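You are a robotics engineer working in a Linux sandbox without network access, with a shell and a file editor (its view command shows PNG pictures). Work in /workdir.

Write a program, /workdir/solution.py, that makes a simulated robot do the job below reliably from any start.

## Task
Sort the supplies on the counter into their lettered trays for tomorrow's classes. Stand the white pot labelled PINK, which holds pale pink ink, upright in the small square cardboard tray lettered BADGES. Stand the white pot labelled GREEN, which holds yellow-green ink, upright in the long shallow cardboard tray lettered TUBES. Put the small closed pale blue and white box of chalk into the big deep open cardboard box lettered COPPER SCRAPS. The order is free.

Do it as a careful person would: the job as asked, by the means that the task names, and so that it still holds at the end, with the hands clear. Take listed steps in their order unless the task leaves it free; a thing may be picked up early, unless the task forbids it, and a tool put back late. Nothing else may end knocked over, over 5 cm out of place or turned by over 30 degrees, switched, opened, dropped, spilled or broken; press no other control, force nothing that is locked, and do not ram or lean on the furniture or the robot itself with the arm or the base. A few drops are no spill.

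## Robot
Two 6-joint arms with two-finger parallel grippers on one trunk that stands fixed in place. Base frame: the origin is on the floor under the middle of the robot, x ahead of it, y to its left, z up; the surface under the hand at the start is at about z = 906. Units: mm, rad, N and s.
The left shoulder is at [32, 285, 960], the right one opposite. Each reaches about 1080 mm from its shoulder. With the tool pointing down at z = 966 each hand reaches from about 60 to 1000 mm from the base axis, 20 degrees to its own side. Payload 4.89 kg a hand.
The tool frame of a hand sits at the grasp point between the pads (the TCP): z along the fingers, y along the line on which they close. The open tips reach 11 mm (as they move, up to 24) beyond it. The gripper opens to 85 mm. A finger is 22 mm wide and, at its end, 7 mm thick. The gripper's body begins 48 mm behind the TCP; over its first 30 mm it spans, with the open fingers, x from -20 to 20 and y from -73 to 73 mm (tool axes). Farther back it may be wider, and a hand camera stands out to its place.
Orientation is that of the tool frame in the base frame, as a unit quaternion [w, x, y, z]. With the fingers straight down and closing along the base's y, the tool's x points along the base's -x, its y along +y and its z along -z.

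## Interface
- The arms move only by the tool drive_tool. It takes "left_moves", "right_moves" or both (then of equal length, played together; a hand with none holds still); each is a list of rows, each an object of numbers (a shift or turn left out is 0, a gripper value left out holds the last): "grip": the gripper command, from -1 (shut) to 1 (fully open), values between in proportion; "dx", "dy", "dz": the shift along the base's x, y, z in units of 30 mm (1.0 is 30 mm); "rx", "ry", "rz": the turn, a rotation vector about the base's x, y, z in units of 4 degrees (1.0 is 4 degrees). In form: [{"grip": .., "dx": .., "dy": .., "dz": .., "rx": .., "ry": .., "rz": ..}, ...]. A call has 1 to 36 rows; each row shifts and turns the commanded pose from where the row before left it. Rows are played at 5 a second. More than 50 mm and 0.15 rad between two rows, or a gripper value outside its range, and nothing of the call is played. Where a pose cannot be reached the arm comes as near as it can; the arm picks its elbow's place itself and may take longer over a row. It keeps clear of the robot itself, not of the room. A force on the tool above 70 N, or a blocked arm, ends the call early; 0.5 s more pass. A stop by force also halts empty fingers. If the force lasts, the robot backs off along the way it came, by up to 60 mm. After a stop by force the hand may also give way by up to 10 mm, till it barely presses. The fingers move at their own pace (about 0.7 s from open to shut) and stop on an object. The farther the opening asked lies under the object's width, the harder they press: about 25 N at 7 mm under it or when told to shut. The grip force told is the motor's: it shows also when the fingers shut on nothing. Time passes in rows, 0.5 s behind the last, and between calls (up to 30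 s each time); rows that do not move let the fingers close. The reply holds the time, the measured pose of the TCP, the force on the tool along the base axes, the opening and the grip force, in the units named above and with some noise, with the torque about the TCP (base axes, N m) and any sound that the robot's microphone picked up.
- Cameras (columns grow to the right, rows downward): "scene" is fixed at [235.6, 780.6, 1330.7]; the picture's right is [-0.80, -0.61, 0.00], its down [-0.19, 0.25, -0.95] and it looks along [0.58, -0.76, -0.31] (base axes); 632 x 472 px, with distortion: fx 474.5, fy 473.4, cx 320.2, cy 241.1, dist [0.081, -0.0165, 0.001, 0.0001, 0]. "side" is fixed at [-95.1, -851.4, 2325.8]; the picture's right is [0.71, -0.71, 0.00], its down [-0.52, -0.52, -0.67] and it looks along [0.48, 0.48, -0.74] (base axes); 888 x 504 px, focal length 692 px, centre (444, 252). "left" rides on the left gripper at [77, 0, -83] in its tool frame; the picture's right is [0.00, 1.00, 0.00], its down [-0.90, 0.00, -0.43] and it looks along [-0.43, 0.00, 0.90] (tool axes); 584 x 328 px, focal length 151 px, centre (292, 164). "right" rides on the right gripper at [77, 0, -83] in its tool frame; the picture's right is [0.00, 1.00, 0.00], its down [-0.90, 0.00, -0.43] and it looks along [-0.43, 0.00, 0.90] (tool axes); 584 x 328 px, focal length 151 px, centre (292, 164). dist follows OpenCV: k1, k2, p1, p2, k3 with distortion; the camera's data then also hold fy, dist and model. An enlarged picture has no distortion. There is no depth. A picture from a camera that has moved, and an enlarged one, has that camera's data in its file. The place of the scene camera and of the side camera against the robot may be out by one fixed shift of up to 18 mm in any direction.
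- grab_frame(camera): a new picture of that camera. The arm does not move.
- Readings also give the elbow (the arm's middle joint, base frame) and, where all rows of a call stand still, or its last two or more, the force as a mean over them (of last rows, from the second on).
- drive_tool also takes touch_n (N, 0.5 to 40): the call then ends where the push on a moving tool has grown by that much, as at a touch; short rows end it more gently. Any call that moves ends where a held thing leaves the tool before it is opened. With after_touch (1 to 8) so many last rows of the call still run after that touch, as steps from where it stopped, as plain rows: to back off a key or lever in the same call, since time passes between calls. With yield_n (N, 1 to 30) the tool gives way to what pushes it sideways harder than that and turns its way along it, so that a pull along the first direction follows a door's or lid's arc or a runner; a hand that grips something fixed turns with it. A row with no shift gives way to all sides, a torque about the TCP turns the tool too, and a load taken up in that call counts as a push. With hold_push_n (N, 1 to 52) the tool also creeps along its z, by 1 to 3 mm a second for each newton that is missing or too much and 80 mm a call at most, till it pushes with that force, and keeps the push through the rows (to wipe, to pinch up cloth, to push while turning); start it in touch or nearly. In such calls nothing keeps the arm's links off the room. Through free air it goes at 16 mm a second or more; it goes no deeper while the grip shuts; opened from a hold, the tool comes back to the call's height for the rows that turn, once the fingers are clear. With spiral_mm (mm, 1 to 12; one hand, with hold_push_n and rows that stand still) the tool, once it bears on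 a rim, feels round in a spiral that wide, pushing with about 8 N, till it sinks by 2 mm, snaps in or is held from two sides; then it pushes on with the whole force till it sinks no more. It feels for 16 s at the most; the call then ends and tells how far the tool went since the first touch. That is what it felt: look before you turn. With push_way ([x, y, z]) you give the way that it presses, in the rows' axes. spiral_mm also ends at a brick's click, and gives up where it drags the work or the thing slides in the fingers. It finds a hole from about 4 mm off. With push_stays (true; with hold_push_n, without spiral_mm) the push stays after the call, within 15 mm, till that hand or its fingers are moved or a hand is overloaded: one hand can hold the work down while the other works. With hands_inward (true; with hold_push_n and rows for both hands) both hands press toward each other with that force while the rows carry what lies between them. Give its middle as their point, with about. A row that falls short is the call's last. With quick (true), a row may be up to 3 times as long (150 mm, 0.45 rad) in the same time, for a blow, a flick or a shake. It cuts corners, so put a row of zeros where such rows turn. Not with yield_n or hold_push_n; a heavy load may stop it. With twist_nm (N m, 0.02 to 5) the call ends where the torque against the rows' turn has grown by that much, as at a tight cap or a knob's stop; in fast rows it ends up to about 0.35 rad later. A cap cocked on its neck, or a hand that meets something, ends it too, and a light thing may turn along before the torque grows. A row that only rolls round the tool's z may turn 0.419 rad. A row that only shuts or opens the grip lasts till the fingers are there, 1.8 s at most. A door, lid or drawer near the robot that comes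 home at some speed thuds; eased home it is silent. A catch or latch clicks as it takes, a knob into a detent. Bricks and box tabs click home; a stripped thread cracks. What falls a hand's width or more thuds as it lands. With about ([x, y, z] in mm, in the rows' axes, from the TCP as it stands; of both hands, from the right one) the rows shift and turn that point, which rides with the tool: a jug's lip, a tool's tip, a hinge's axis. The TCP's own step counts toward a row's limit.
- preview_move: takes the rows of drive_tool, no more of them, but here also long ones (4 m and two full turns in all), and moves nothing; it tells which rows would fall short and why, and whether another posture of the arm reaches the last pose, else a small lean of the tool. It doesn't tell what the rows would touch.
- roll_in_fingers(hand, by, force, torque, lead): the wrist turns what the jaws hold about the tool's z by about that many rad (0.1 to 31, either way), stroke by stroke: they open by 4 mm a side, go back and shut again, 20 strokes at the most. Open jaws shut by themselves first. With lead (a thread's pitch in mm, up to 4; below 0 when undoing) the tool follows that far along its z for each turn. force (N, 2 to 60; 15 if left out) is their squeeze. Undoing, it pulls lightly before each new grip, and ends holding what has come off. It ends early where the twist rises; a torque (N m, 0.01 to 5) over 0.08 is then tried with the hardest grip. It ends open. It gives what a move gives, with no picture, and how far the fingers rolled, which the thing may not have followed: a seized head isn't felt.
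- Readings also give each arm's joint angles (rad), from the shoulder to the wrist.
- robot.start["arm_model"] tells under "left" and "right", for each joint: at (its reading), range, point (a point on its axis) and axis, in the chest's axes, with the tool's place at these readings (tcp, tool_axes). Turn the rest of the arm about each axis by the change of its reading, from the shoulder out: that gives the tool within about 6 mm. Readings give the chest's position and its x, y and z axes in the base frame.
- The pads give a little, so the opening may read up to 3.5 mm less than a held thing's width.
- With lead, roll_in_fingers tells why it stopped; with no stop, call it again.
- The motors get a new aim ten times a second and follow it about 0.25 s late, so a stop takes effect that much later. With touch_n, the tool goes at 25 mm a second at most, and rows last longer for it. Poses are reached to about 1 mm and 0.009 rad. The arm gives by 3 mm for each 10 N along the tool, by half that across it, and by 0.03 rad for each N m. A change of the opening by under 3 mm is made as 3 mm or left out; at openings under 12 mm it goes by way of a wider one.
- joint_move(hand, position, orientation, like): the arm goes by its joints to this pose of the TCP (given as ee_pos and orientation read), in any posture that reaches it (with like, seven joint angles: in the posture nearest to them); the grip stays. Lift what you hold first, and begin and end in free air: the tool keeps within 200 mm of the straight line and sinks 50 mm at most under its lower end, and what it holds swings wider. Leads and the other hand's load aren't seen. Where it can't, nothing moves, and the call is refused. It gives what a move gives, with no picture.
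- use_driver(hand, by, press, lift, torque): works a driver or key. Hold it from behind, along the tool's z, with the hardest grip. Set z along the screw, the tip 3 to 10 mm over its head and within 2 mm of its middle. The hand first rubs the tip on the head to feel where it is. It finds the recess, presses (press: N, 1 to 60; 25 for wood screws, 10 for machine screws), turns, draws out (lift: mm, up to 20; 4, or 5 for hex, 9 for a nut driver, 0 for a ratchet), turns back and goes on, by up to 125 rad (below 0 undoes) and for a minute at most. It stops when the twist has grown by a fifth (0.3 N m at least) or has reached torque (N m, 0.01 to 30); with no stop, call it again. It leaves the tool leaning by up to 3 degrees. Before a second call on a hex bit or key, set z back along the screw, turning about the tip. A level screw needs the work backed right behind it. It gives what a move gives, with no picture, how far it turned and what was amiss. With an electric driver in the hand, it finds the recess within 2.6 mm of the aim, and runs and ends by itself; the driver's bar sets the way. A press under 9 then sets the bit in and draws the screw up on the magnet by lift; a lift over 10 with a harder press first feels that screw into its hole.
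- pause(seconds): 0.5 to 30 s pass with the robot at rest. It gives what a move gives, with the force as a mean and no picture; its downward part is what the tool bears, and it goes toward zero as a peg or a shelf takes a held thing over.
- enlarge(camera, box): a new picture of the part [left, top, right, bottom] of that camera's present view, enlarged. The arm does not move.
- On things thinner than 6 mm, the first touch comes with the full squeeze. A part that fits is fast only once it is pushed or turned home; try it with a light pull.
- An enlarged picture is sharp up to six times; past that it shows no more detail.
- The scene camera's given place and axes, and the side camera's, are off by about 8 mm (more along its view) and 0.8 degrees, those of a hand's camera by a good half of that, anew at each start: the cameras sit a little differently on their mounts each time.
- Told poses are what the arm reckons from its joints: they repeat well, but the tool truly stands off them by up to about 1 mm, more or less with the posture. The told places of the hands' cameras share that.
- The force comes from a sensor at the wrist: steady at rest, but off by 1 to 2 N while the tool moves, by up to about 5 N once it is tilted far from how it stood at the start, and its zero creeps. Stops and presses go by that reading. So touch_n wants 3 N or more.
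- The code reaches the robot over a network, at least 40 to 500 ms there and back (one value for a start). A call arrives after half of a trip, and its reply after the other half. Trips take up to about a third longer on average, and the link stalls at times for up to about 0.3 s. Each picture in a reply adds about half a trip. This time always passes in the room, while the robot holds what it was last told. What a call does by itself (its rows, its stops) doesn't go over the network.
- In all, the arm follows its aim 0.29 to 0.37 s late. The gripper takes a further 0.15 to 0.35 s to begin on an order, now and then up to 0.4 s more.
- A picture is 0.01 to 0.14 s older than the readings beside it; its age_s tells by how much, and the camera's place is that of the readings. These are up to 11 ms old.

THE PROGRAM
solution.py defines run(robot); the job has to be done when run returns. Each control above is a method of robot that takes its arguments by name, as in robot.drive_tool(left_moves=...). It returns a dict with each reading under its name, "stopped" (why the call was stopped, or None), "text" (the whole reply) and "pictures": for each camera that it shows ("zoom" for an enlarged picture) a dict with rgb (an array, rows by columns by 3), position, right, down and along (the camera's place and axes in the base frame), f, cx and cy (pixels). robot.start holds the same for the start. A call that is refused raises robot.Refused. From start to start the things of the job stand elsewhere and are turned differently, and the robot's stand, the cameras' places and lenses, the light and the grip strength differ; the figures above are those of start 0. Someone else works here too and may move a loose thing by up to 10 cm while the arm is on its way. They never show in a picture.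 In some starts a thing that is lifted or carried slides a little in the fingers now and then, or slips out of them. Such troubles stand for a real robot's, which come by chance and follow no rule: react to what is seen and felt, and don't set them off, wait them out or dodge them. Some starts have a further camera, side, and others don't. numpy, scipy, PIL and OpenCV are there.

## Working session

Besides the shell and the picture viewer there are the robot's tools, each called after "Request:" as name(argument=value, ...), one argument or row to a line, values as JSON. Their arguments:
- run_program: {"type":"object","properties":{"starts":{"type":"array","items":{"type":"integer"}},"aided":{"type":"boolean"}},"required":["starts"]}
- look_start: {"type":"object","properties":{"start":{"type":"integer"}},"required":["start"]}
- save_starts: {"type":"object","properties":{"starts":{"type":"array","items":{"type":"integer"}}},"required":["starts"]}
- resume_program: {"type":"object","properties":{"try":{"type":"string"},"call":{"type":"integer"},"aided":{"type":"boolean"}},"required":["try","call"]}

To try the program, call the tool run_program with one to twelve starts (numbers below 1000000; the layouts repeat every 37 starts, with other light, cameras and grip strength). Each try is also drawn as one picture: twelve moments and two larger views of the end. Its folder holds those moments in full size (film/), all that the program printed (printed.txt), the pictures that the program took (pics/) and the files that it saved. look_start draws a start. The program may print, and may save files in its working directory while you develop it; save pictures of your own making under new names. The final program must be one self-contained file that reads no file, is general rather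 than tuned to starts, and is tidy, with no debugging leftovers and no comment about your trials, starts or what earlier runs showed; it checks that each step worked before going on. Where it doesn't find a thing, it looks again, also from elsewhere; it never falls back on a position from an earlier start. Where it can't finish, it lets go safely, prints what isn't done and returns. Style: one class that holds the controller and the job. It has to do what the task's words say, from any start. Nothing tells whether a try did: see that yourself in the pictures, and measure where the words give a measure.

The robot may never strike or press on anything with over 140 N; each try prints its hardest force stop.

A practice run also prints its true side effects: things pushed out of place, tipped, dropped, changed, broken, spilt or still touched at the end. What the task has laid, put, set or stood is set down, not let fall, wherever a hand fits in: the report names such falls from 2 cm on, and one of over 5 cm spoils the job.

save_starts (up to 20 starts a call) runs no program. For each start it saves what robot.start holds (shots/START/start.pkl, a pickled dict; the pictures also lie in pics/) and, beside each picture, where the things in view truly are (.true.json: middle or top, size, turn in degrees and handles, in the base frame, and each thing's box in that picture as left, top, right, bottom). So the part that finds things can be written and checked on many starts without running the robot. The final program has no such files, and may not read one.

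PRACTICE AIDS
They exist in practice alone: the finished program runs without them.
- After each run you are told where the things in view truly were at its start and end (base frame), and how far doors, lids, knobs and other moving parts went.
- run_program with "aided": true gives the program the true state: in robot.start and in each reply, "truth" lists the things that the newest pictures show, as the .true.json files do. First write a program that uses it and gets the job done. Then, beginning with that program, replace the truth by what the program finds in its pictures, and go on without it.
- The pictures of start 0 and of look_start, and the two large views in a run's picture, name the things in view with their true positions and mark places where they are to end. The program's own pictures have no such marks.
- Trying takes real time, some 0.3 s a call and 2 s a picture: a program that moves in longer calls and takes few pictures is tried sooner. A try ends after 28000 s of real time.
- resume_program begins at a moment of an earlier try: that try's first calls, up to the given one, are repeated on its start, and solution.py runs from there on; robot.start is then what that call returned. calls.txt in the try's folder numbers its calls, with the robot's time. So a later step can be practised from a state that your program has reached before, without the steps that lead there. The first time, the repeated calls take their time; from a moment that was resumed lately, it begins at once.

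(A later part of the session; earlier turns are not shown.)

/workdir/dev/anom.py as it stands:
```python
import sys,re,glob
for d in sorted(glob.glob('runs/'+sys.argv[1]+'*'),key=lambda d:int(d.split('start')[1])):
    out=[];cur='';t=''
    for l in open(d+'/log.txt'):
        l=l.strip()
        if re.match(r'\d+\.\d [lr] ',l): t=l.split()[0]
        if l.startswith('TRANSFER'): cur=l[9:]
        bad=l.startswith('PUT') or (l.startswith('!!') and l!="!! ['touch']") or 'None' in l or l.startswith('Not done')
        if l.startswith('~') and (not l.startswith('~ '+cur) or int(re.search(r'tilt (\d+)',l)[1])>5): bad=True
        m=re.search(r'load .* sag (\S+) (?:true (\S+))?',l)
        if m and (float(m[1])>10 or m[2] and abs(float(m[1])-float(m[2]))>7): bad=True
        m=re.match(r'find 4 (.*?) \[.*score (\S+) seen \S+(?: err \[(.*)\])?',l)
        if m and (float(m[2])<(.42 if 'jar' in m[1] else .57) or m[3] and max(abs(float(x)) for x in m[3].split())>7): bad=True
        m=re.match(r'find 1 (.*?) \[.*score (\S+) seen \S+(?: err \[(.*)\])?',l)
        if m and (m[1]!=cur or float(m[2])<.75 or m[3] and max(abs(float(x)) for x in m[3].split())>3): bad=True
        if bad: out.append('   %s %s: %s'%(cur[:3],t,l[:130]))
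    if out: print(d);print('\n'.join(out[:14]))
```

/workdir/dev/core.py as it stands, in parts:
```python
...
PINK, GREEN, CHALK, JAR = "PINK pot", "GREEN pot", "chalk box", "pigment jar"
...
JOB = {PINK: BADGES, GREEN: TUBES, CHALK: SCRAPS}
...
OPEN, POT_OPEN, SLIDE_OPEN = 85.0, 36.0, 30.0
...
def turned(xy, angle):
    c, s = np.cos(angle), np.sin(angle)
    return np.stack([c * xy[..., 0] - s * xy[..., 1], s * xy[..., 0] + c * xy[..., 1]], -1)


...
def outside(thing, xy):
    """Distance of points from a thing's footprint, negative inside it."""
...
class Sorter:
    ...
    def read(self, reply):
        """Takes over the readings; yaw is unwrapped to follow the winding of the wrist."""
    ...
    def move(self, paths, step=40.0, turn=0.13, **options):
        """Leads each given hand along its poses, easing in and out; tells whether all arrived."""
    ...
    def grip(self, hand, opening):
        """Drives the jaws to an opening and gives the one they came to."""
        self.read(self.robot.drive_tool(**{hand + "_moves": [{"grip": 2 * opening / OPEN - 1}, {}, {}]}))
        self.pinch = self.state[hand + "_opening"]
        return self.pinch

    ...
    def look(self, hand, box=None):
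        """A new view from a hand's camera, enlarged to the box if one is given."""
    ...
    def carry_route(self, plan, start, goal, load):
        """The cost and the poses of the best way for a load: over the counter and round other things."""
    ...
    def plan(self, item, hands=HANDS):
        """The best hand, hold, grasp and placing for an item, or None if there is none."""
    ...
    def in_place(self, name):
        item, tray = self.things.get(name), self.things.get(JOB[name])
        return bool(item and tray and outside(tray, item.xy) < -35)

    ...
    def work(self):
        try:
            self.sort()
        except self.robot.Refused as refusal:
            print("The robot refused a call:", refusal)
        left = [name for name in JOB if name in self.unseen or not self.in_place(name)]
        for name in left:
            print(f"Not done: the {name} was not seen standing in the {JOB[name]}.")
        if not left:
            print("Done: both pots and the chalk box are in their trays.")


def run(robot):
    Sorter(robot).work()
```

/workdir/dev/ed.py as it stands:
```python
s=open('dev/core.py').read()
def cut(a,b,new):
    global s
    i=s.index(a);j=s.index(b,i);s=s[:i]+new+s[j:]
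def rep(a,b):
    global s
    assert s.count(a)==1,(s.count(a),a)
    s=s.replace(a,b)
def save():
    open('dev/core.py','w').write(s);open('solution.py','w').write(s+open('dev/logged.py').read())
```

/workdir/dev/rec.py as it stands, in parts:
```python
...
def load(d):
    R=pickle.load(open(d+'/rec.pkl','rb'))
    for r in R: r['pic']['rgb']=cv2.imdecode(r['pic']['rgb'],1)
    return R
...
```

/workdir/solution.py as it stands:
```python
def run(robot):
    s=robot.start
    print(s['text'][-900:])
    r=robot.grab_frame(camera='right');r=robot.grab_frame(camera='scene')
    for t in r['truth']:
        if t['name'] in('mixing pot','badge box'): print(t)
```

Request:
resume_program(
  try="021_start214",
  call=118,
  aided=true,
)

```text
start 214: the program ran to its end; ended at 261 s after 2 calls; force stops 0; side effects: mix pot2 was dropped, not set down; mixing pot was let fall 5 cm into its place; picture: runs/023_start214/film.png
truly, at the start (base frame, mm): mixing pot middle [821.0, -201.0, 946.0], turned 157.0 degrees; badge box top [795.0, -15.0, 910.0], turned 8.0 degrees; mixing pot middle [789.0, -400.0, 946.0], turned -171.0 degrees; tube box top [1013.0, -300.0, 910.0], turned 90.0 degrees; chalk box middle [992.0, 119.0, 943.0], turned -72.0 degrees; small cardboard box top [1000.0, 370.0, 910.0], turned 180.0 degrees; pigment jar middle [755.0, 311.0, 953.0], turned 180.0 degrees; badge box middle [795.0, -15.0, 926.0], turned 8.0 degrees
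truly, at the end (base frame, mm): mixing pot middle [858.0, -4.0, 966.0], turned -175.0 degrees; badge box top [823.0, 18.0, 910.0], turned 15.0 degrees; mixing pot middle [1008.0, -299.0, 950.0], turned -166.0 degrees; tube box top [1013.0, -300.0, 910.0], turned 90.0 degrees; chalk box middle [992.0, 119.0, 943.0], turned -72.0 degrees; small cardboard box top [1000.0, 370.0, 910.0], turned 180.0 degrees; badge box middle [823.0, 18.0, 926.0], turned 15.0 degrees; tube box middle [1013.0, -300.0, 931.0], turned 90.0 degrees; pigment jar middle [755.0, 311.0, 953.0], turned 180.0 degrees
time: 260.2
left_ee_pos: [479.4, 480.0, 1200.2]
left_orientation: [0.152, 0.002, 0.988, 0.001]
left_ft_force: [0.4, 0.4, 0.6]
left_wrist_torque: [-0.05, 0.07, -0.01]
left_opening: 85.2
left_grasp_force: 0.1
left_joint angles: [-0.56, -0.386, 0.0, 1.826, 1.7, 1.412, -0.545]
left_elbow: [-72.0, 328.9, 1354.0]
right_ee_pos: [828.7, -101.9, 1063.1]
right_orientation: [-0.097, 0.907, 0.383, 0.144]
right_ft_force: [0.4, 0.2, -1.3]
right_wrist_torque: [0.01, 0.0, 0.01]
right_opening: 0.0
right_grasp_force: 17.1
right_joint angles: [0.155, 0.672, 0.0, 0.963, 1.876, 1.314, 2.527]
right_elbow: [321.0, -371.9, 1291.9]
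right joints allow a turn about the tool's z of: [0.524, -5.585]
chest position: [-0.1, -0.0, 960.1]
chest axes: [[1.0, 0.0, 0.0], [0.0, 1.0, 0.0], [0.0, 0.0, 1.0]]
stopped in row 6 (right hand): the held thing left the tool; the commanded pose is now the measured one
{'name': 'mixing pot', 'centre': [858.0, -4.0, 966.0], 'size': [96.0, 94.0, 80.0], 'yaw': -175.0, 'tilt': 35, 'foot_top_z': [902.0, 1031.0]}
{'name': 'badge box', 'top': [823.0, 18.0, 910.0], 'size': [130.0, 130.0], 'yaw': 15.0}
{'name': 'mixing pot', 'centre': [1008.0, -299.0, 950.0], 'size': [96.0, 94.0, 80.0], 'yaw': -166.0, 'tilt': 0, 'foot_top_z': [910.0, 990.0]}
{'name': 'badge box', 'centre': [823.0, 18.0, 926.0], 'size': [150.0, 150.0, 40.0], 'yaw': 15.0, 'tilt': 0, 'foot_top_z': [906.0, 946.0]}
```

```bash
cd /workdir && cat > dev/drop.py <<'EOF'

del JOB[CHALK]
MOST_TRIES=3
Base=Logged
class Logged(Base):
    def resting_top(s,thing):
        return super().resting_top(thing)
    def find(s,views,name):
        s.tries.setdefault(CHALK,0)
        return super().find(views,name)
    def deliver(s,plan):
        name,hand=plan.item.name,plan.hand
        if not hasattr(s,'rng'): s.rng=np.random.default_rng(int(abs(s.robot.start['left_ee_pos'][0]*10)));s.dropped={}
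        if name in s.dropped: return super().deliver(plan)
        d=s.dropped[name]=s.rng.uniform(-50,42)
        start=s.pose[hand];load=s.things[name]
        path=s.carry_route(plan,start,plan.place,load)[1]
        mid=path[:,:2]+turned(load.xy-start[:2],path[:,3]-start[3])
        k=int(np.argmax(outside(s.things[JOB[name]],mid)<d))
        s.move({hand:path[:k+1]},step=20,turn=0.1)
        s.grip(hand,POT_OPEN);s.read(s.robot.pause(seconds=1));s.look(hand)
        t=s.T[name];s.dropped[name]='d %.0f -> %.0f tilt %s z %.0f tray moved %.0f'%(d,outside(s.T[JOB[name]],t.xy),t.tilt,t.z,np.linalg.norm(s.T[JOB[name]].xy-s.things[JOB[name]].xy))
        return False
    def work(s):
        super().work();print(s.dropped)
EOF
cat dev/core.py dev/logged.py dev/drop.py > solution.py
```

```text
(no output)
```

Request:
run_program(
  starts=[0,1,2,3,4,5,6,7],
  aided=true,
)

```text
start 0: the program ran to its end; ended at 307 s after 147 calls; force stops 0; side effects: mix pot1 tipped; mix pot2 tipped; mix pot1 was dropped, not set down; mix pot2 was dropped, not set down; mixing pot was let fall 7 cm into its place; mixing pot was let fall 6 cm into its place; picture: runs/024_start0/film.png
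truly, at the start (base frame, mm): mixing pot middle [662.0, -60.0, 946.0], turned 168.0 degrees; badge box top [934.0, 80.0, 910.0], turned 1.0 degrees; mixing pot middle [678.0, -402.0, 946.0], turned 158.0 degrees; tube box top [972.0, -199.0, 910.0], turned -13.0 degrees; chalk box middle [714.0, 131.0, 943.0], turned 65.0 degrees; small cardboard box top [950.0, 320.0, 910.0], turned 180.0 degrees; pigment jar middle [705.0, 261.0, 953.0], turned 180.0 degrees; tube box middle [972.0, -199.0, 931.0], turned -13.0 degrees; stirring stick middle [830.0, -630.0, 902.0], turned -175.0 degrees; newsprint pad middle [785.0, -430.0, 722.0], turned -84.0 degrees
truly, at the end (base frame, mm): mixing pot middle [915.0, 49.0, 954.0], turned -111.0 degrees; badge box top [930.0, 73.0, 910.0], turned 2.0 degrees; mixing pot middle [876.0, -186.0, 954.0], turned 162.0 degrees; tube box top [971.0, -201.0, 910.0], turned -13.0 degrees; chalk box middle [714.0, 131.0, 943.0], turned 65.0 degrees; small cardboard box top [950.0, 320.0, 910.0], turned 180.0 degrees; pigment jar middle [705.0, 261.0, 953.0], turned 180.0 degrees
truly, parts that move: eleventh small brayer roller turns from 0 (shut) to 360 (open) degrees: -0 at the start, -0 to -0 on the way, -0 at the end
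{'PINK pot': 3, 'GREEN pot': 3, 'chalk box': 0} {'GREEN pot': 'd -20 -> -54 tilt 87 z 954 tray moved 2', 'PINK pot': 'd -28 -> -52 tilt 86 z 954 tray moved 6'}

start 1: the program ran to its end; ended at 320 s after 167 calls; force stops 0; side effects: mix pot1 tipped; mix pot1 was dropped, not set down; mixing pot was let fall 7 cm into its place; picture: runs/024_start1/film.png
truly, at the start (base frame, mm): mixing pot middle [697.0, -182.0, 946.0], turned 131.0 degrees; badge box top [914.0, 32.0, 910.0], turned 6.0 degrees; mixing pot middle [671.0, -378.0, 946.0], turned 3.0 degrees; tube box top [948.0, -333.0, 910.0], turned -132.0 degrees; chalk box middle [743.0, 46.0, 943.0], turned 30.0 degrees; small cardboard box top [950.0, 270.0, 910.0], turned 180.0 degrees; pigment jar middle [705.0, 211.0, 953.0], turned 180.0 degrees
truly, at the end (base frame, mm): mixing pot middle [958.0, 46.0, 950.0], turned 99.0 degrees; badge box top [954.0, 42.0, 910.0], turned 21.0 degrees; mixing pot middle [912.0, -350.0, 955.0], turned 44.0 degrees; tube box top [941.0, -330.0, 910.0], turned -132.0 degrees; chalk box middle [743.0, 46.0, 943.0], turned 30.0 degrees; small cardboard box top [950.0, 270.0, 910.0], turned 180.0 degrees; pigment jar middle [705.0, 211.0, 953.0], turned 180.0 degrees; small brayer middle [866.0, 519.0, 1357.0], turned 90.0 degrees
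truly, parts that move: eleventh small brayer roller turns from 0 (shut) to 360 (open) degrees: -0 at the start, -0 to -0 on the way, -0 at the end
{'PINK pot': 3, 'GREEN pot': 3, 'chalk box': 0} {'GREEN pot': 'd -5 -> -82 tilt 86 z 955 tray moved 13', 'PINK pot': 'd 37 -> 61 tilt 0 z 946 tray moved 36'}

start 2: the program ran to its end; ended at 299 s after 160 calls; force stops 0; side effects: mix pot2 was dropped, not set down; mixing pot was let fall 6 cm into its place; mixing pot was let fall 2 cm into its place; picture: runs/024_start2/film.png
truly, at the start (base frame, mm): mixing pot middle [724.0, -202.0, 946.0], turned -101.0 degrees; badge box top [924.0, 33.0, 910.0], turned 85.0 degrees; mixing pot middle [729.0, -432.0, 946.0], turned -60.0 degrees; tube box top [1029.0, -313.0, 910.0], turned 161.0 degrees; chalk box middle [753.0, -65.0, 943.0], turned 151.0 degrees; small cardboard box top [1000.0, 320.0, 910.0], turned 180.0 degrees; pigment jar middle [755.0, 261.0, 953.0], turned 180.0 degrees
truly, at the end (base frame, mm): mixing pot middle [925.0, 32.0, 950.0], turned -70.0 degrees; badge box top [921.0, 32.0, 910.0], turned 85.0 degrees; mixing pot middle [870.0, -351.0, 996.0], turned -53.0 degrees; tube box top [1029.0, -313.0, 910.0], turned 161.0 degrees; chalk box middle [753.0, -65.0, 943.0], turned 151.0 degrees; small cardboard box top [1000.0, 320.0, 910.0], turned 180.0 degrees; pigment jar middle [755.0, 261.0, 953.0], turned 180.0 degrees; small brayer middle [916.0, 569.0, 1357.0], turned 90.0 degrees; small cardboard box middle [1000.0, 320.0, 968.0], turned 180.0 degrees; copper plate middle [976.0, 296.0, 914.0], turned 128.0 degrees; copper plate middle [985.0, 305.0, 912.0], turned 106.0 degrees; copper plate middle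 [997.0, 349.0, 911.0], turned 125.0 degrees; badge box middle [921.0, 32.0, 926.0], turned 85.0 degrees; small brayer middle [916.0, 689.0, 1357.0], turned 90.0 degrees
{'PINK pot': 3, 'GREEN pot': 3, 'chalk box': 0} {'GREEN pot': 'd 4 -> -2 tilt 0 z 996 tray moved 2', 'PINK pot': 'd -39 -> -59 tilt 0 z 950 tray moved 6'}

start 3: the program ran to its end; ended at 266 s after 147 calls; force stops 0; side effects: mix pot1 tipped; badge box was pushed out of place; mix pot1 was dropped, not set down; mixing pot was let fall 6 cm into its place; picture: runs/024_start3/film.png
truly, at the start (base frame, mm): mixing pot middle [687.0, 11.0, 946.0], turned -112.0 degrees; badge box top [885.0, 37.0, 910.0], turned 93.0 degrees; mixing pot middle [716.0, -371.0, 946.0], turned 41.0 degrees; tube box top [988.0, -316.0, 910.0], turned -172.0 degrees; chalk box middle [647.0, 156.0, 943.0], turned 9.0 degrees; small cardboard box top [950.0, 370.0, 910.0], turned 180.0 degrees; pigment jar middle [705.0, 311.0, 953.0], turned 180.0 degrees
truly, at the end (base frame, mm): mixing pot middle [966.0, 44.0, 950.0], turned -86.0 degrees; badge box top [969.0, 43.0, 910.0], turned 93.0 degrees; mixing pot middle [936.0, -345.0, 955.0], turned 92.0 degrees; tube box top [988.0, -316.0, 910.0], turned -172.0 degrees; chalk box middle [647.0, 156.0, 943.0], turned 9.0 degrees; small cardboard box top [950.0, 370.0, 910.0], turned 180.0 degrees; stirring stick middle [830.0, -580.0, 902.0], turned -175.0 degrees; pigment jar middle [705.0, 311.0, 953.0], turned 180.0 degrees
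{'PINK pot': 2, 'GREEN pot': 3, 'chalk box': 0} {'GREEN pot': 'd -12 -> -69 tilt 86 z 955 tray moved 5', 'PINK pot': 'd 35 -> 98 tilt 0 z 946 tray moved 89'}

start 4: the program ran to its end; ended at 287 s after 149 calls; force stops 0; side effects: mix pot1 tipped; mix pot2 tipped; mix pot1 was dropped, not set down; mix pot2 was dropped, not set down; mixing pot was let fall 6 cm into its place; mixing pot was let fall 8 cm into its place; picture: runs/024_start4/film.png
truly, at the start (base frame, mm): mixing pot middle [775.0, -147.0, 946.0], turned 160.0 degrees; badge box top [886.0, 99.0, 910.0], turned -2.0 degrees; mixing pot middle [690.0, -428.0, 946.0], turned -173.0 degrees; tube box top [1063.0, -322.0, 910.0], turned 95.0 degrees; chalk box middle [658.0, 17.0, 943.0], turned -147.0 degrees; pigment jar middle [705.0, 261.0, 953.0], turned 180.0 degrees; badge box middle [886.0, 99.0, 926.0], turned -2.0 degrees
truly, at the end (base frame, mm): mixing pot middle [814.0, -89.0, 951.0], turned 175.0 degrees; badge box top [885.0, 102.0, 910.0], turned -2.0 degrees; mixing pot middle [870.0, -285.0, 951.0], turned -94.0 degrees; tube box top [1065.0, -322.0, 910.0], turned 95.0 degrees; chalk box middle [658.0, 17.0, 943.0], turned -147.0 degrees; small cardboard box top [950.0, 320.0, 910.0], turned 180.0 degrees; pigment jar middle [705.0, 261.0, 953.0], turned 180.0 degrees; badge box middle [885.0, 102.0, 926.0], turned -2.0 degrees
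{'PINK pot': 3, 'GREEN pot': 3, 'chalk box': 0} {'GREEN pot': 'd 13 -> 101 tilt 86 z 951 tray moved 7', 'PINK pot': 'd 6 -> 118 tilt 86 z 951 tray moved 4'}

start 5: the program ran to its end; ended at 297 s after 147 calls; force stops 0; side effects: mix pot1 tipped; mix pot2 tipped; mix pot1 was dropped, not set down; mix pot2 was dropped, not set down; mixing pot was let fall 7 cm into its place; mixing pot was let fall 8 cm into its place; picture: runs/024_start5/film.png
truly, at the start (base frame, mm): mixing pot middle [696.0, -153.0, 946.0], turned 87.0 degrees; badge box top [991.0, -21.0, 910.0], turned -179.0 degrees; mixing pot middle [772.0, -311.0, 946.0], turned -144.0 degrees; tube box top [1087.0, -331.0, 910.0], turned -103.0 degrees; chalk box middle [648.0, 129.0, 943.0], turned -77.0 degrees; pigment jar middle [705.0, 261.0, 953.0], turned 180.0 degrees
truly, at the end (base frame, mm): mixing pot middle [823.0, 29.0, 951.0], turned 92.0 degrees; badge box top [1005.0, -18.0, 910.0], turned -179.0 degrees; mixing pot middle [1078.0, -330.0, 955.0], turned -103.0 degrees; tube box top [1085.0, -331.0, 910.0], turned -103.0 degrees; chalk box middle [648.0, 129.0, 943.0], turned -77.0 degrees; small cardboard box top [950.0, 320.0, 910.0], turned 180.0 degrees; pigment jar middle [705.0, 261.0, 953.0], turned 180.0 degrees
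{'PINK pot': 3, 'GREEN pot': 3, 'chalk box': 0} {'GREEN pot': 'd -29 -> -83 tilt 86 z 955 tray moved 6', 'PINK pot': 'd 8 -> 106 tilt 86 z 951 tray moved 15'}

start 6: the program ran to its end; ended at 358 s after 150 calls; force stops 0; side effects: mix pot1 tipped; mix pot2 tipped; mix pot2 was dropped, not set down; mix pot1 was dropped, not set down; mixing pot was let fall 7 cm into its place; mixing pot was let fall 8 cm into its place; picture: runs/024_start6/film.png
truly, at the start (base frame, mm): mixing pot middle [805.0, -19.0, 946.0], turned -84.0 degrees; badge box top [972.0, 10.0, 910.0], turned 31.0 degrees; mixing pot middle [759.0, -213.0, 946.0], turned -94.0 degrees; tube box top [984.0, -346.0, 910.0], turned 107.0 degrees; chalk box middle [665.0, 143.0, 943.0], turned -60.0 degrees; small cardboard box top [950.0, 320.0, 910.0], turned 180.0 degrees; pigment jar middle [705.0, 261.0, 953.0], turned 180.0 degrees
truly, at the end (base frame, mm): mixing pot middle [877.0, -138.0, 951.0], turned 142.0 degrees; badge box top [991.0, 6.0, 910.0], turned 33.0 degrees; mixing pot middle [968.0, -318.0, 955.0], turned -72.0 degrees; tube box top [982.0, -346.0, 910.0], turned 107.0 degrees; chalk box middle [665.0, 143.0, 943.0], turned -60.0 degrees; small cardboard box top [950.0, 320.0, 910.0], turned 180.0 degrees; pigment jar middle [705.0, 261.0, 953.0], turned 180.0 degrees
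truly, parts that move: eleventh small brayer roller turns from 0 (shut) to 360 (open) degrees: -0 at the start, -0 to -0 on the way, -0 at the end
{'PINK pot': 3, 'GREEN pot': 3, 'chalk box': 0} {'GREEN pot': 'd -19 -> -85 tilt 86 z 955 tray moved 8', 'PINK pot': 'd 9 -> 99 tilt 86 z 951 tray moved 15'}

start 7: the program ran to its end; ended at 340 s after 157 calls; force stops 0; side effects: mix pot1 tipped; mix pot1 was dropped, not set down; mixing pot was let fall 6 cm into its place; picture: runs/024_start7/film.png
truly, at the start (base frame, mm): mixing pot middle [689.0, -141.0, 946.0], turned -23.0 degrees; badge box top [912.0, 29.0, 910.0], turned 48.0 degrees; mixing pot middle [771.0, -301.0, 946.0], turned -133.0 degrees; tube box top [1033.0, -283.0, 910.0], turned -135.0 degrees; chalk box middle [650.0, -3.0, 943.0], turned -170.0 degrees; pigment jar middle [705.0, 261.0, 953.0], turned -180.0 degrees
truly, at the end (base frame, mm): mixing pot middle [934.0, 52.0, 950.0], turned -62.0 degrees; badge box top [934.0, 50.0, 910.0], turned 48.0 degrees; mixing pot middle [979.0, -331.0, 955.0], turned -135.0 degrees; tube box top [1033.0, -283.0, 910.0], turned -135.0 degrees; chalk box middle [650.0, -3.0, 943.0], turned -170.0 degrees; pigment jar middle [705.0, 261.0, 953.0], turned -180.0 degrees; stirring stick middle [830.0, -630.0, 902.0], turned -175.0 degrees; badge box middle [934.0, 50.0, 926.0], turned 48.0 degrees
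truly, parts that move: eleventh small brayer roller turns from 0 (shut) to 360 (open) degrees: -0 at the start, -0 to -0 on the way, -0 at the end; tenth small brayer roller turns from 0 (shut) to 360 (open) degrees: 0 at the start, 0 to 0 on the way, 0 at the end
{'PINK pot': 3, 'GREEN pot': 3, 'chalk box': 0} {'PINK pot': 'd 39 -> 54 tilt 0 z 946 tray moved 29', 'GREEN pot': 'd -6 -> -78 tilt 86 z 955 tray moved 0'}
```

```bash
cd /workdir && grep -n "TRANSFER\|PUT\|~ PINK\|plan PINK\|!!" runs/024_start2/log.txt | cut -c1-150 | head -50
```

```text
17:  plan PINK pot ('right', array([  5., -44.,  80.]), array([-2.5 , -0.63]), array([889.7,  61.6, 989.9,  -2.4]), 13)
20:TRANSFER GREEN pot
56:  plan PINK pot ('left', array([ 5., 44., 80.]), array([ 2.1 , -0.63]), array([888.5,   8. , 989.9,   2.3]), 13)
59:TRANSFER GREEN pot
84:  plan PINK pot ('right', array([  5., -44.,  80.]), array([-2.5 , -0.63]), array([891.9,  60.3, 989.9,  -2.4]), 13)
87:TRANSFER PINK pot
97:      ~ PINK pot [ 921.    4. 1023.] -93.0 tilt 0 rel [ -5.  43. -38.]
99:      ~ PINK pot [905.  17. 950.] -89.0 tilt 0 rel [  -2.   23. -111.]
128:  plan PINK pot ('right', array([  5., -44.,  80.]), array([-2.5 , -0.63]), array([889.5,  59.4, 989.9,  -2.4]), 12)
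131:TRANSFER GREEN pot
159:  plan PINK pot ('right', array([  5., -44.,  80.]), array([-2.5 , -0.63]), array([889.4,  59.1, 989.9,  -2.4]), 13)
161:TRANSFER PINK pot
186:  plan PINK pot ('left', array([  4., -44.,  80.]), array([-2.8 , -0.49]), array([893.9,  64.2, 990.4,  -2.5]), 10)
188:TRANSFER PINK pot
198:      ~ PINK pot [906.  18. 972.] -87.0 tilt 0 rel [ -5.  44. -41.]
201:      ~ PINK pot [ 924.   31. 1022.] -70.0 tilt 1 rel [ -5.  45. -40.]
205:      ~ PINK pot [924.  31. 961.] -70.0 tilt 1 rel [ -4.  45. -40.]
207:   !! ['touch']
208:      ~ PINK pot [925.  31. 951.] -70.0 tilt 1 rel [ -5.  45. -40.]
```

```bash
cd /workdir && python3 - <<'EOF'
import sys;sys.path.insert(0,'dev')
from ed import *
cut("""        left = [name for name in JOB if name in self.unseen or not self.in_place(name)]""","""

def run(robot)""","""        for name, tray in JOB.items():
            if name in self.unseen or not self.in_place(name):
                print(f"Not done: the {name} was not seen standing in the {tray}.")
            elif not self.delivered[name]:
                print(f"Not done: the {name} slipped into the {tray} and was not set down.")
            else:
                print(f"Done: the {name} stands in the {tray}.")
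""")
save()
EOF
sed -i "s/print(s.tries,open('log.txt').read().split('\\\\n')\[-2\])/print(list(s.tries.values()),[l for l in open('log.txt').read().split('\\\\n')[-4:-1] if not l.startswith('Done')])/" dev/logged.py; tail -2 dev/logged.py; cat dev/core.py dev/logged.py > solution.py; tail -50 dev/core.py; df -h /workdir | tail -1
```

```text
        finally: pickle.dump(s.rec,open('rec.pkl','wb'))
    print(list(s.tries.values()),[l for l in open('log.txt').read().split('\n')[-4:-1] if not l.startswith('Done')])
                self.grip(hand, plan.hold.opening)
                self.rise(hand, HOVER)
            self.things[name].top = self.resting_top(self.things[name])

    def in_place(self, name):
        item, tray = self.things.get(name), self.things.get(JOB[name])
        return bool(item and tray and outside(tray, item.xy) < -35)

    def pending(self):
        """The items still worth a try: out of their trays, or fallen in and to be stood anew."""
        return [name for name in JOB
                if not (self.in_place(name) and self.delivered[name]) and self.tries[name] < MOST_TRIES]

    def sort(self):
        """Moves the easiest pending item, and looks again, till none is left."""
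        self.calibrate()
        idle = lookout = 0
        while idle < len(LOOKOUTS):
            self.survey(lookout)
            left = self.pending()
            if not left:
                return
            known = [self.things[name] for name in left if name in self.things and JOB[name] in self.things]
            plans = [plan for plan in map(self.next_step, known) if plan]
            if plans:
                plan = min(plans, key=lambda plan: plan.cost + 5 * self.tries[plan.item.name])
                self.travel({other: PARK[other] for other in HANDS if other != plan.hand})
                plan.action(plan)
                self.tries[plan.item.name] += 1
            else:
                idle += 1
                self.lost.update(SIZES)
            lookout = lookout + 1 if self.lost & JOB.keys() else 0

    def work(self):
        try:
            self.sort()
        except self.robot.Refused as refusal:
            print("The robot refused a call:", refusal)
        for name, tray in JOB.items():
            if name in self.unseen or not self.in_place(name):
                print(f"Not done: the {name} was not seen standing in the {tray}.")
            elif not self.delivered[name]:
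                print(f"Not done: the {name} slipped into the {tray} and was not set down.")
            else:
                print(f"Done: the {name} stands in the {tray}.")


def run(robot):
    Sorter(robot).work()
/dev/vda        252G  5.5G   76G   7% /
```

Request:
run_program(
  starts=[222,223,224,225,226,227,228,229,230,231,232,233],
  aided=true,
)

```text
start 222: the program ran to its end; ended at 249 s after 126 calls; force stops 0; side effects: none; picture: runs/025_start222/film.png
truly, at the start (base frame, mm): mixing pot middle [662.0, -60.0, 946.0], turned 168.0 degrees; badge box top [934.0, 80.0, 910.0], turned 1.0 degrees; mixing pot middle [678.0, -402.0, 946.0], turned 158.0 degrees; tube box top [972.0, -199.0, 910.0], turned -13.0 degrees; chalk box middle [714.0, 131.0, 943.0], turned 65.0 degrees; small cardboard box top [950.0, 320.0, 910.0], turned 180.0 degrees; pigment jar middle [705.0, 261.0, 953.0], turned 180.0 degrees
truly, at the end (base frame, mm): mixing pot middle [937.0, 81.0, 950.0], turned -180.0 degrees; badge box top [934.0, 80.0, 910.0], turned 1.0 degrees; mixing pot middle [950.0, -194.0, 950.0], turned 177.0 degrees; tube box top [972.0, -199.0, 910.0], turned -13.0 degrees; chalk box middle [956.0, 321.0, 952.0], turned 29.0 degrees; pigment jar middle [705.0, 261.0, 953.0], turned 180.0 degrees
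[1, 1, 2] []

start 223: the program ran to its end; ended at 200 s after 100 calls; force stops 0; side effects: none; picture: runs/025_start223/film.png
truly, at the start (base frame, mm): mixing pot middle [697.0, -182.0, 946.0], turned 131.0 degrees; badge box top [914.0, 32.0, 910.0], turned 6.0 degrees; mixing pot middle [671.0, -378.0, 946.0], turned 3.0 degrees; tube box top [948.0, -333.0, 910.0], turned -132.0 degrees; chalk box middle [743.0, 46.0, 943.0], turned 30.0 degrees; small cardboard box top [950.0, 270.0, 910.0], turned 180.0 degrees; pigment jar middle [705.0, 211.0, 953.0], turned 180.0 degrees
truly, at the end (base frame, mm): mixing pot middle [914.0, 30.0, 950.0], turned 148.0 degrees; badge box top [914.0, 32.0, 910.0], turned 6.0 degrees; mixing pot middle [947.0, -339.0, 950.0], turned -2.0 degrees; tube box top [948.0, -333.0, 910.0], turned -132.0 degrees; chalk box middle [953.0, 269.0, 952.0], turned 28.0 degrees; small cardboard box top [950.0, 270.0, 910.0], turned 180.0 degrees; pigment jar middle [705.0, 211.0, 953.0], turned 180.0 degrees; small brayer middle [866.0, 519.0, 1357.0], turned 90.0 degrees
truly, parts that move: eleventh small brayer roller turns from 0 (shut) to 360 (open) degrees: -0 at the start, -0 to -0 on the way, -0 at the end
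[1, 1, 1] []

start 224: the program ran to its end; ended at 216 s after 104 calls; force stops 0; side effects: none; picture: runs/025_start224/film.png
truly, at the start (base frame, mm): mixing pot middle [724.0, -202.0, 946.0], turned -101.0 degrees; badge box top [924.0, 33.0, 910.0], turned 85.0 degrees; mixing pot middle [729.0, -432.0, 946.0], turned -60.0 degrees; tube box top [1029.0, -313.0, 910.0], turned 161.0 degrees; chalk box middle [753.0, -65.0, 943.0], turned 151.0 degrees; pigment jar middle [755.0, 261.0, 953.0], turned 180.0 degrees
truly, at the end (base frame, mm): mixing pot middle [923.0, 31.0, 950.0], turned -86.0 degrees; badge box top [924.0, 33.0, 910.0], turned 85.0 degrees; mixing pot middle [975.0, -297.0, 950.0], turned -50.0 degrees; tube box top [1029.0, -313.0, 910.0], turned 161.0 degrees; chalk box middle [1003.0, 316.0, 952.0], turned -151.0 degrees; pigment jar middle [755.0, 261.0, 953.0], turned 180.0 degrees
[1, 1, 1] []

start 225: the program ran to its end; ended at 199 s after 99 calls; force stops 0; side effects: none; picture: runs/025_start225/film.png
truly, at the start (base frame, mm): mixing pot middle [687.0, 11.0, 946.0], turned -112.0 degrees; badge box top [885.0, 37.0, 910.0], turned 93.0 degrees; mixing pot middle [716.0, -371.0, 946.0], turned 41.0 degrees; tube box top [988.0, -316.0, 910.0], turned -172.0 degrees; chalk box middle [647.0, 156.0, 943.0], turned 9.0 degrees; small cardboard box top [950.0, 370.0, 910.0], turned 180.0 degrees; pigment jar middle [705.0, 311.0, 953.0], turned 180.0 degrees; badge box middle [885.0, 37.0, 926.0], turned 93.0 degrees
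truly, at the end (base frame, mm): mixing pot middle [886.0, 37.0, 950.0], turned -92.0 degrees; badge box top [885.0, 37.0, 910.0], turned 93.0 degrees; mixing pot middle [992.0, -319.0, 950.0], turned 40.0 degrees; tube box top [988.0, -316.0, 910.0], turned -172.0 degrees; chalk box middle [953.0, 369.0, 952.0], turned 28.0 degrees; small cardboard box top [950.0, 370.0, 910.0], turned 180.0 degrees; pigment jar middle [705.0, 311.0, 953.0], turned 180.0 degrees; badge box middle [885.0, 37.0, 926.0], turned 93.0 degrees
truly, parts that move: eleventh small brayer roller turns from 0 (shut) to 360 (open) degrees: -0 at the start, -0 to -0 on the way, -0 at the end
[1, 1, 1] []

start 226: the program ran to its end; ended at 230 s after 104 calls; force stops 0; side effects: none; picture: runs/025_start226/film.png
truly, at the start (base frame, mm): mixing pot middle [775.0, -147.0, 946.0], turned 160.0 degrees; badge box top [886.0, 99.0, 910.0], turned -2.0 degrees; mixing pot middle [690.0, -428.0, 946.0], turned -173.0 degrees; tube box top [1063.0, -322.0, 910.0], turned 95.0 degrees; chalk box middle [658.0, 17.0, 943.0], turned -147.0 degrees; small cardboard box top [950.0, 320.0, 910.0], turned 180.0 degrees; pigment jar middle [705.0, 261.0, 953.0], turned 180.0 degrees; badge box middle [886.0, 99.0, 926.0], turned -2.0 degrees
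truly, at the end (base frame, mm): mixing pot middle [887.0, 98.0, 950.0], turned -176.0 degrees; badge box top [886.0, 99.0, 910.0], turned -2.0 degrees; mixing pot middle [1063.0, -322.0, 950.0], turned -164.0 degrees; tube box top [1063.0, -322.0, 910.0], turned 95.0 degrees; chalk box middle [949.0, 317.0, 952.0], turned -152.0 degrees; small cardboard box top [950.0, 320.0, 910.0], turned 180.0 degrees; pigment jar middle [705.0, 261.0, 953.0], turned 180.0 degrees; badge box middle [886.0, 99.0, 926.0], turned -2.0 degrees
[1, 1, 1] []

start 227: the program ran to its end; ended at 253 s after 117 calls; force stops 0; side effects: none; picture: runs/025_start227/film.png
truly, at the start (base frame, mm): mixing pot middle [696.0, -153.0, 946.0], turned 87.0 degrees; badge box top [991.0, -21.0, 910.0], turned -179.0 degrees; mixing pot middle [772.0, -311.0, 946.0], turned -144.0 degrees; tube box top [1087.0, -331.0, 910.0], turned -103.0 degrees; chalk box middle [648.0, 129.0, 943.0], turned -77.0 degrees; small cardboard box top [950.0, 320.0, 910.0], turned 180.0 degrees; pigment jar middle [705.0, 261.0, 953.0], turned 180.0 degrees; stirring stick middle [830.0, -630.0, 902.0], turned -175.0 degrees
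truly, at the end (base frame, mm): mixing pot middle [993.0, -19.0, 950.0], turned 96.0 degrees; badge box top [991.0, -21.0, 910.0], turned -179.0 degrees; mixing pot middle [1085.0, -362.0, 950.0], turned -142.0 degrees; tube box top [1087.0, -331.0, 910.0], turned -103.0 degrees; chalk box middle [954.0, 320.0, 952.0], turned -22.0 degrees; small cardboard box top [950.0, 320.0, 910.0], turned 180.0 degrees; pigment jar middle [705.0, 261.0, 953.0], turned 180.0 degrees
truly, parts that move: eleventh small brayer roller turns from 0 (shut) to 360 (open) degrees: -0 at the start, -0 to -0 on the way, -0 at the end
[1, 1, 2] []

start 228: the program ran to its end; ended at 183 s after 93 calls; force stops 0; side effects: none; picture: runs/025_start228/film.png
truly, at the start (base frame, mm): mixing pot middle [805.0, -19.0, 946.0], turned -84.0 degrees; badge box top [972.0, 10.0, 910.0], turned 31.0 degrees; mixing pot middle [759.0, -213.0, 946.0], turned -94.0 degrees; tube box top [984.0, -346.0, 910.0], turned 107.0 degrees; chalk box middle [665.0, 143.0, 943.0], turned -60.0 degrees; small cardboard box top [950.0, 320.0, 910.0], turned 180.0 degrees; pigment jar middle [705.0, 261.0, 953.0], turned 180.0 degrees
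truly, at the end (base frame, mm): mixing pot middle [973.0, 10.0, 950.0], turned -91.0 degrees; badge box top [972.0, 10.0, 910.0], turned 31.0 degrees; mixing pot middle [986.0, -343.0, 950.0], turned -95.0 degrees; tube box top [984.0, -346.0, 910.0], turned 107.0 degrees; chalk box middle [950.0, 322.0, 952.0], turned -151.0 degrees; small cardboard box top [950.0, 320.0, 910.0], turned 180.0 degrees; pigment jar middle [705.0, 261.0, 953.0], turned 180.0 degrees
truly, parts that move: eleventh small brayer roller turns from 0 (shut) to 360 (open) degrees: -0 at the start, -0 to -0 on the way, -0 at the end
[1, 1, 1] []

start 229: the program ran to its end; ended at 365 s after 141 calls; force stops 0; side effects: none; picture: runs/025_start229/film.png
truly, at the start (base frame, mm): mixing pot middle [689.0, -141.0, 946.0], turned -23.0 degrees; badge box top [912.0, 29.0, 910.0], turned 48.0 degrees; mixing pot middle [771.0, -301.0, 946.0], turned -133.0 degrees; tube box top [1033.0, -283.0, 910.0], turned -135.0 degrees; chalk box middle [650.0, -3.0, 943.0], turned -170.0 degrees; small cardboard box top [950.0, 320.0, 910.0], turned 180.0 degrees; pigment jar middle [705.0, 261.0, 953.0], turned 180.0 degrees; badge box middle [912.0, 29.0, 926.0], turned 48.0 degrees; stirring stick middle [830.0, -630.0, 902.0], turned -175.0 degrees
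truly, at the end (base frame, mm): mixing pot middle [913.0, 27.0, 950.0], turned -17.0 degrees; badge box top [912.0, 29.0, 910.0], turned 48.0 degrees; mixing pot middle [1016.0, -308.0, 950.0], turned -145.0 degrees; tube box top [1033.0, -283.0, 910.0], turned -135.0 degrees; chalk box middle [952.0, 319.0, 952.0], turned -151.0 degrees; small cardboard box top [950.0, 320.0, 910.0], turned 180.0 degrees; pigment jar middle [705.0, 261.0, 953.0], turned 180.0 degrees
truly, parts that move: eleventh small brayer roller turns from 0 (shut) to 360 (open) degrees: -0 at the start, -0 to -0 on the way, -0 at the end
[1, 2, 2] []

start 230: the program ran to its end; ended at 216 s after 103 calls; force stops 0; side effects: none; picture: runs/025_start230/film.png
truly, at the start (base frame, mm): mixing pot middle [655.0, -167.0, 946.0], turned -88.0 degrees; badge box top [1058.0, -77.0, 910.0], turned 153.0 degrees; mixing pot middle [696.0, -509.0, 946.0], turned -115.0 degrees; tube box top [969.0, -416.0, 910.0], turned 154.0 degrees; chalk box middle [724.0, 37.0, 943.0], turned 24.0 degrees; pigment jar middle [705.0, 211.0, 953.0], turned 180.0 degrees
truly, at the end (base frame, mm): mixing pot middle [1050.0, -83.0, 950.0], turned -87.0 degrees; badge box top [1058.0, -77.0, 910.0], turned 153.0 degrees; mixing pot middle [971.0, -416.0, 950.0], turned -109.0 degrees; tube box top [969.0, -416.0, 910.0], turned 154.0 degrees; chalk box middle [954.0, 268.0, 952.0], turned 28.0 degrees; pigment jar middle [705.0, 211.0, 953.0], turned 180.0 degrees; small brayer middle [866.0, 519.0, 1357.0], turned 90.0 degrees
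[1, 1, 1] []

start 231: the program ran to its end; ended at 330 s after 140 calls; force stops 0; side effects: none; picture: runs/025_start231/film.png
truly, at the start (base frame, mm): mixing pot middle [655.0, -65.0, 946.0], turned -180.0 degrees; badge box top [976.0, 6.0, 910.0], turned -63.0 degrees; mixing pot middle [768.0, -193.0, 946.0], turned -168.0 degrees; tube box top [1045.0, -284.0, 910.0], turned 133.0 degrees; chalk box middle [760.0, 80.0, 943.0], turned -137.0 degrees; pigment jar middle [705.0, 261.0, 953.0], turned 180.0 degrees
truly, at the end (base frame, mm): mixing pot middle [982.0, 5.0, 950.0], turned -180.0 degrees; badge box top [976.0, 6.0, 910.0], turned -63.0 degrees; mixing pot middle [1035.0, -262.0, 950.0], turned -167.0 degrees; tube box top [1045.0, -284.0, 910.0], turned 133.0 degrees; chalk box middle [957.0, 321.0, 952.0], turned -151.0 degrees; pigment jar middle [705.0, 261.0, 953.0], turned 180.0 degrees
truly, parts that move: eleventh small brayer roller turns from 0 (shut) to 360 (open) degrees: -0 at the start, -0 to -0 on the way, -0 at the end
[2, 2, 1] []

start 232: the program ran to its end; ended at 207 s after 99 calls; force stops 0; side effects: none; picture: runs/025_start232/film.png
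truly, at the start (base frame, mm): mixing pot middle [678.0, -263.0, 946.0], turned 24.0 degrees; badge box top [987.0, 68.0, 910.0], turned -8.0 degrees; mixing pot middle [757.0, -435.0, 946.0], turned 163.0 degrees; tube box top [1008.0, -288.0, 910.0], turned 119.0 degrees; chalk box middle [814.0, 93.0, 943.0], turned 130.0 degrees; small cardboard box top [950.0, 320.0, 910.0], turned 180.0 degrees; pigment jar middle [705.0, 261.0, 953.0], turned 180.0 degrees; copper plate middle [926.0, 296.0, 914.0], turned 128.0 degrees; copper plate middle [935.0, 305.0, 912.0], turned 106.0 degrees; small cardboard box middle [950.0, 320.0, 968.0], turned 180.0 degrees; stirring stick middle [830.0, -630.0, 902.0], turned -175.0 degrees; tube box middle [1008.0, -288.0, 931.0], turned 119.0 degrees; copper plate middle [947.0, 349.0, 911.0], turned 125.0 degrees; newsprint pad middle [763.0, 321.0, 731.0], turned -82.0 degrees; badge box middle [987.0, 68.0, 926.0], turned -8.0 degrees
truly, at the end (base frame, mm): mixing pot middle [987.0, 67.0, 950.0], turned 32.0 degrees; badge box top [987.0, 68.0, 910.0], turned -8.0 degrees; mixing pot middle [981.0, -238.0, 950.0], turned 169.0 degrees; tube box top [1008.0, -288.0, 910.0], turned 119.0 degrees; chalk box middle [954.0, 319.0, 952.0], turned 158.0 degrees; small cardboard box top [950.0, 320.0, 910.0], turned 180.0 degrees; pigment jar middle [705.0, 261.0, 953.0], turned 180.0 degrees
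truly, parts that move: eleventh small brayer roller turns from 0 (shut) to 360 (open) degrees: -0 at the start, -0 to -0 on the way, -0 at the end
[1, 1, 1] []

start 233: the program ran to its end; ended at 285 s after 114 calls; force stops 0; side effects: none; picture: runs/025_start233/film.png
truly, at the start (base frame, mm): mixing pot middle [642.0, -188.0, 946.0], turned 86.0 degrees; badge box top [867.0, 9.0, 910.0], turned -12.0 degrees; mixing pot middle [804.0, -371.0, 946.0], turned -155.0 degrees; tube box top [1039.0, -269.0, 910.0], turned 119.0 degrees; chalk box middle [655.0, 164.0, 943.0], turned -172.0 degrees; pigment jar middle [705.0, 261.0, 953.0], turned 180.0 degrees; badge box middle [867.0, 9.0, 926.0], turned -12.0 degrees
truly, at the end (base frame, mm): mixing pot middle [871.0, 6.0, 950.0], turned 95.0 degrees; badge box top [867.0, 9.0, 910.0], turned -12.0 degrees; mixing pot middle [1013.0, -225.0, 950.0], turned -153.0 degrees; tube box top [1039.0, -269.0, 910.0], turned 119.0 degrees; chalk box middle [957.0, 321.0, 952.0], turned -151.0 degrees; pigment jar middle [705.0, 261.0, 953.0], turned 180.0 degrees; badge box middle [867.0, 9.0, 926.0], turned -12.0 degrees
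[1, 2, 1] []
```

```bash
cd /workdir && python3 dev/anom.py 025 | cut -c1-170 | head -70; python3 dev/events.py | grep 025_
```

```text
runs/025_start222
   cha 161.4: ~ chalk box [ 773.  178. 1081.] 56.0 tilt 6 rel [  0.  -0. -47.]
   cha 161.4: pic 37 look_at_load left    load chalk box sag 24.2 true 25.7 score 0.86 err [-2.4 -1.5] -1.4
   cha 161.4: PUT DOWN
   cha 163.1: ~ chalk box [ 773.  179. 1103.] 56.0 tilt 6 rel [ -0.  -1. -47.]
   cha 163.1: pic 38 look_at_load left    load chalk box sag 24.5 true 26.1 score 0.88 err [-1.9 -1.7] -0.5
   cha 164.8: ~ chalk box [ 744.  155. 1103.] 61.0 tilt 6 rel [ -0.  -1. -46.]
   cha 164.8: pic 39 look_at_load left    load chalk box sag 24.3 true 25.6 score 0.83 err [-1.5 -3. ] -0.6
   cha 166.8: ~ chalk box [ 714.  133. 1057.] 65.0 tilt 6 rel [ -0.  -0. -46.]
   cha 166.8: pic 40 look_at_load left    load chalk box sag 23.8 true 25.6 score 0.87 err [-2.4 -2.4] -1.1
   cha 172.3: ~ chalk box [714. 133. 954.] 65.0 tilt 6 rel [ -0.  -1. -46.]
runs/025_start226
   GRE 40.3: find 1 GREEN pot [ 675. -497.] 0 h80 score 0.67 seen 0.43 err [ 1. -2.] 0.0
   cha 228.1: find 4 chalk box [939. 313.] -153 h75 score 0.83 seen 2.46 err [-10.1  -3.6] -0.8
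runs/025_start227
   PIN 138.6: find 4 GREEN pot [1092. -362.] -152 h80 score 0.68 seen 2.76 err [7.3 0.1] 0.0
   cha 173.7: pic 37 look_at_load left    load chalk box sag 25.9 true 23.5 score 0.94 err [ 0.2 -0.3] 0.6
   cha 173.7: PUT DOWN
runs/025_start229
   GRE 57.5: pic 13 look_at_load right    load GREEN pot sag 23.9 true 23.6 score 0.91 err [-0.4 -0.6] 0.0
   GRE 57.5: PUT DOWN
   cha 187.6: pic 32 look_at_load left    load chalk box sag 15.4 true 15.6 score 0.98 err [-2.   0.5] 0.4
   cha 187.6: PUT DOWN
   GRE 242.6: pic 39 look_at_load right    load GREEN pot sag 8.2 true 1.0 score 0.94 err [0.9 4.2] 0.0
runs/025_start231
    9.1: find 4 TUBES tray [1053. -284.] 134 h50 score 0.69 seen 3.99 err [7.6 0.1] 0.9
   GRE 46.2: pic 12 look_at_load right    load GREEN pot sag 35.0 true -0.2 score 0.94 err [11.4 59.8] 0.0
   GRE 57.2: find 4 TUBES tray [1053. -283.] 134 h50 score 0.76 seen 3.80 err [8.  0.5] 0.7
   PIN 116.4: find 4 TUBES tray [1053. -284.] 134 h50 score 0.75 seen 3.78 err [7.8 0.2] 0.7
   GRE 189.8: find 4 TUBES tray [1054. -284.] 133 h50 score 0.76 seen 3.69 err [9.3 0.1] 0.3
   PIN 256.5: find 4 TUBES tray [1054. -284.] 133 h50 score 0.78 seen 3.70 err [ 8.9 -0. ] 0.3
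   cha 327.9: find 4 TUBES tray [1054. -284.] 133 h50 score 0.79 seen 3.65 err [ 9.2 -0.3] 0.3
   cha 327.9: find 4 BADGES tray [983.   5.] 27 h40 score 0.67 seen 3.36 err [ 7.3 -0.6] -0.2
runs/025_start232
   GRE 36.6: find 1 GREEN pot [ 753. -383.] -0 h80 score 0.69 seen 0.41 err [0.8 0.4] 0.0
runs/025_start233
   GRE 52.8: pic 12 look_at_load right    load GREEN pot sag 24.2 true 22.8 score 0.97 err [ 0.5 -1. ] 0.0
   GRE 52.8: PUT DOWN
runs/025_start222 cha slide 25 t4.8 way 182 o 78.5 78.8 est 24.2
runs/025_start227 cha slide 24 t5.0 way 114 o 78.3 78.9 est 25.9
runs/025_start229 GRE slide 23 t5.3 way 109 o 6.5 2.7 est 23.9
runs/025_start229 cha slide 16 t4.7 way 21 o 79.2 78.4 est 15.4
runs/025_start229 cha slide 6 t23.7 way 519 o 78.9 78.4 est 7.5
runs/025_start231 PIN LOST t7.6 way 192 [ 814. -104. 1011.]
runs/025_start233 GRE slide 23 t2.0 way 23 o 6.0 2.9 est 24.2
```

```bash
cd /workdir && cp dev/core.py solution.py && awk 'length>120{print FILENAME": "FNR}' solution.py; grep -c "truth\|pickle\|open(" solution.py; python3 -c "import ast;ast.parse(open('solution.py').read())" && sed -n '/def look_at_load/,/return view/p' solution.py
```

```text
0
    def look_at_load(self, plan):
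        """Finds the item between the fingers and how far it has sagged; unseen, it counts as very low."""
        pose, offset, view = self.pose[plan.hand], plan.hold.offset, self.look(plan.hand)
        taken = changed(plan.item, xy=pose[:2] - turned(offset[:2], pose[3]), yaw=pose[3],
                        top=pose[2] - offset[2] + plan.item.size[2])
        fits = [self.confirm([view], changed(taken, top=taken.top - sag), expected=True) for sag in (0, 8, 16, 24)]
        loosened = self.state[plan.hand + "_opening"] < self.pinch - PINCH_LOSS
        load = max(fits, key=lambda fit: fit.match + fit.top / 300 - np.linalg.norm(fit.xy - taken.xy) / 30
                   + 0.2 * (loosened and fit.top < taken.top - DEEP_SAG))
        if load.match < 0.5:
            load = changed(taken, top=taken.top - 35)
        self.things[load.name], self.sag = load, taken.top - load.top
        return view
```

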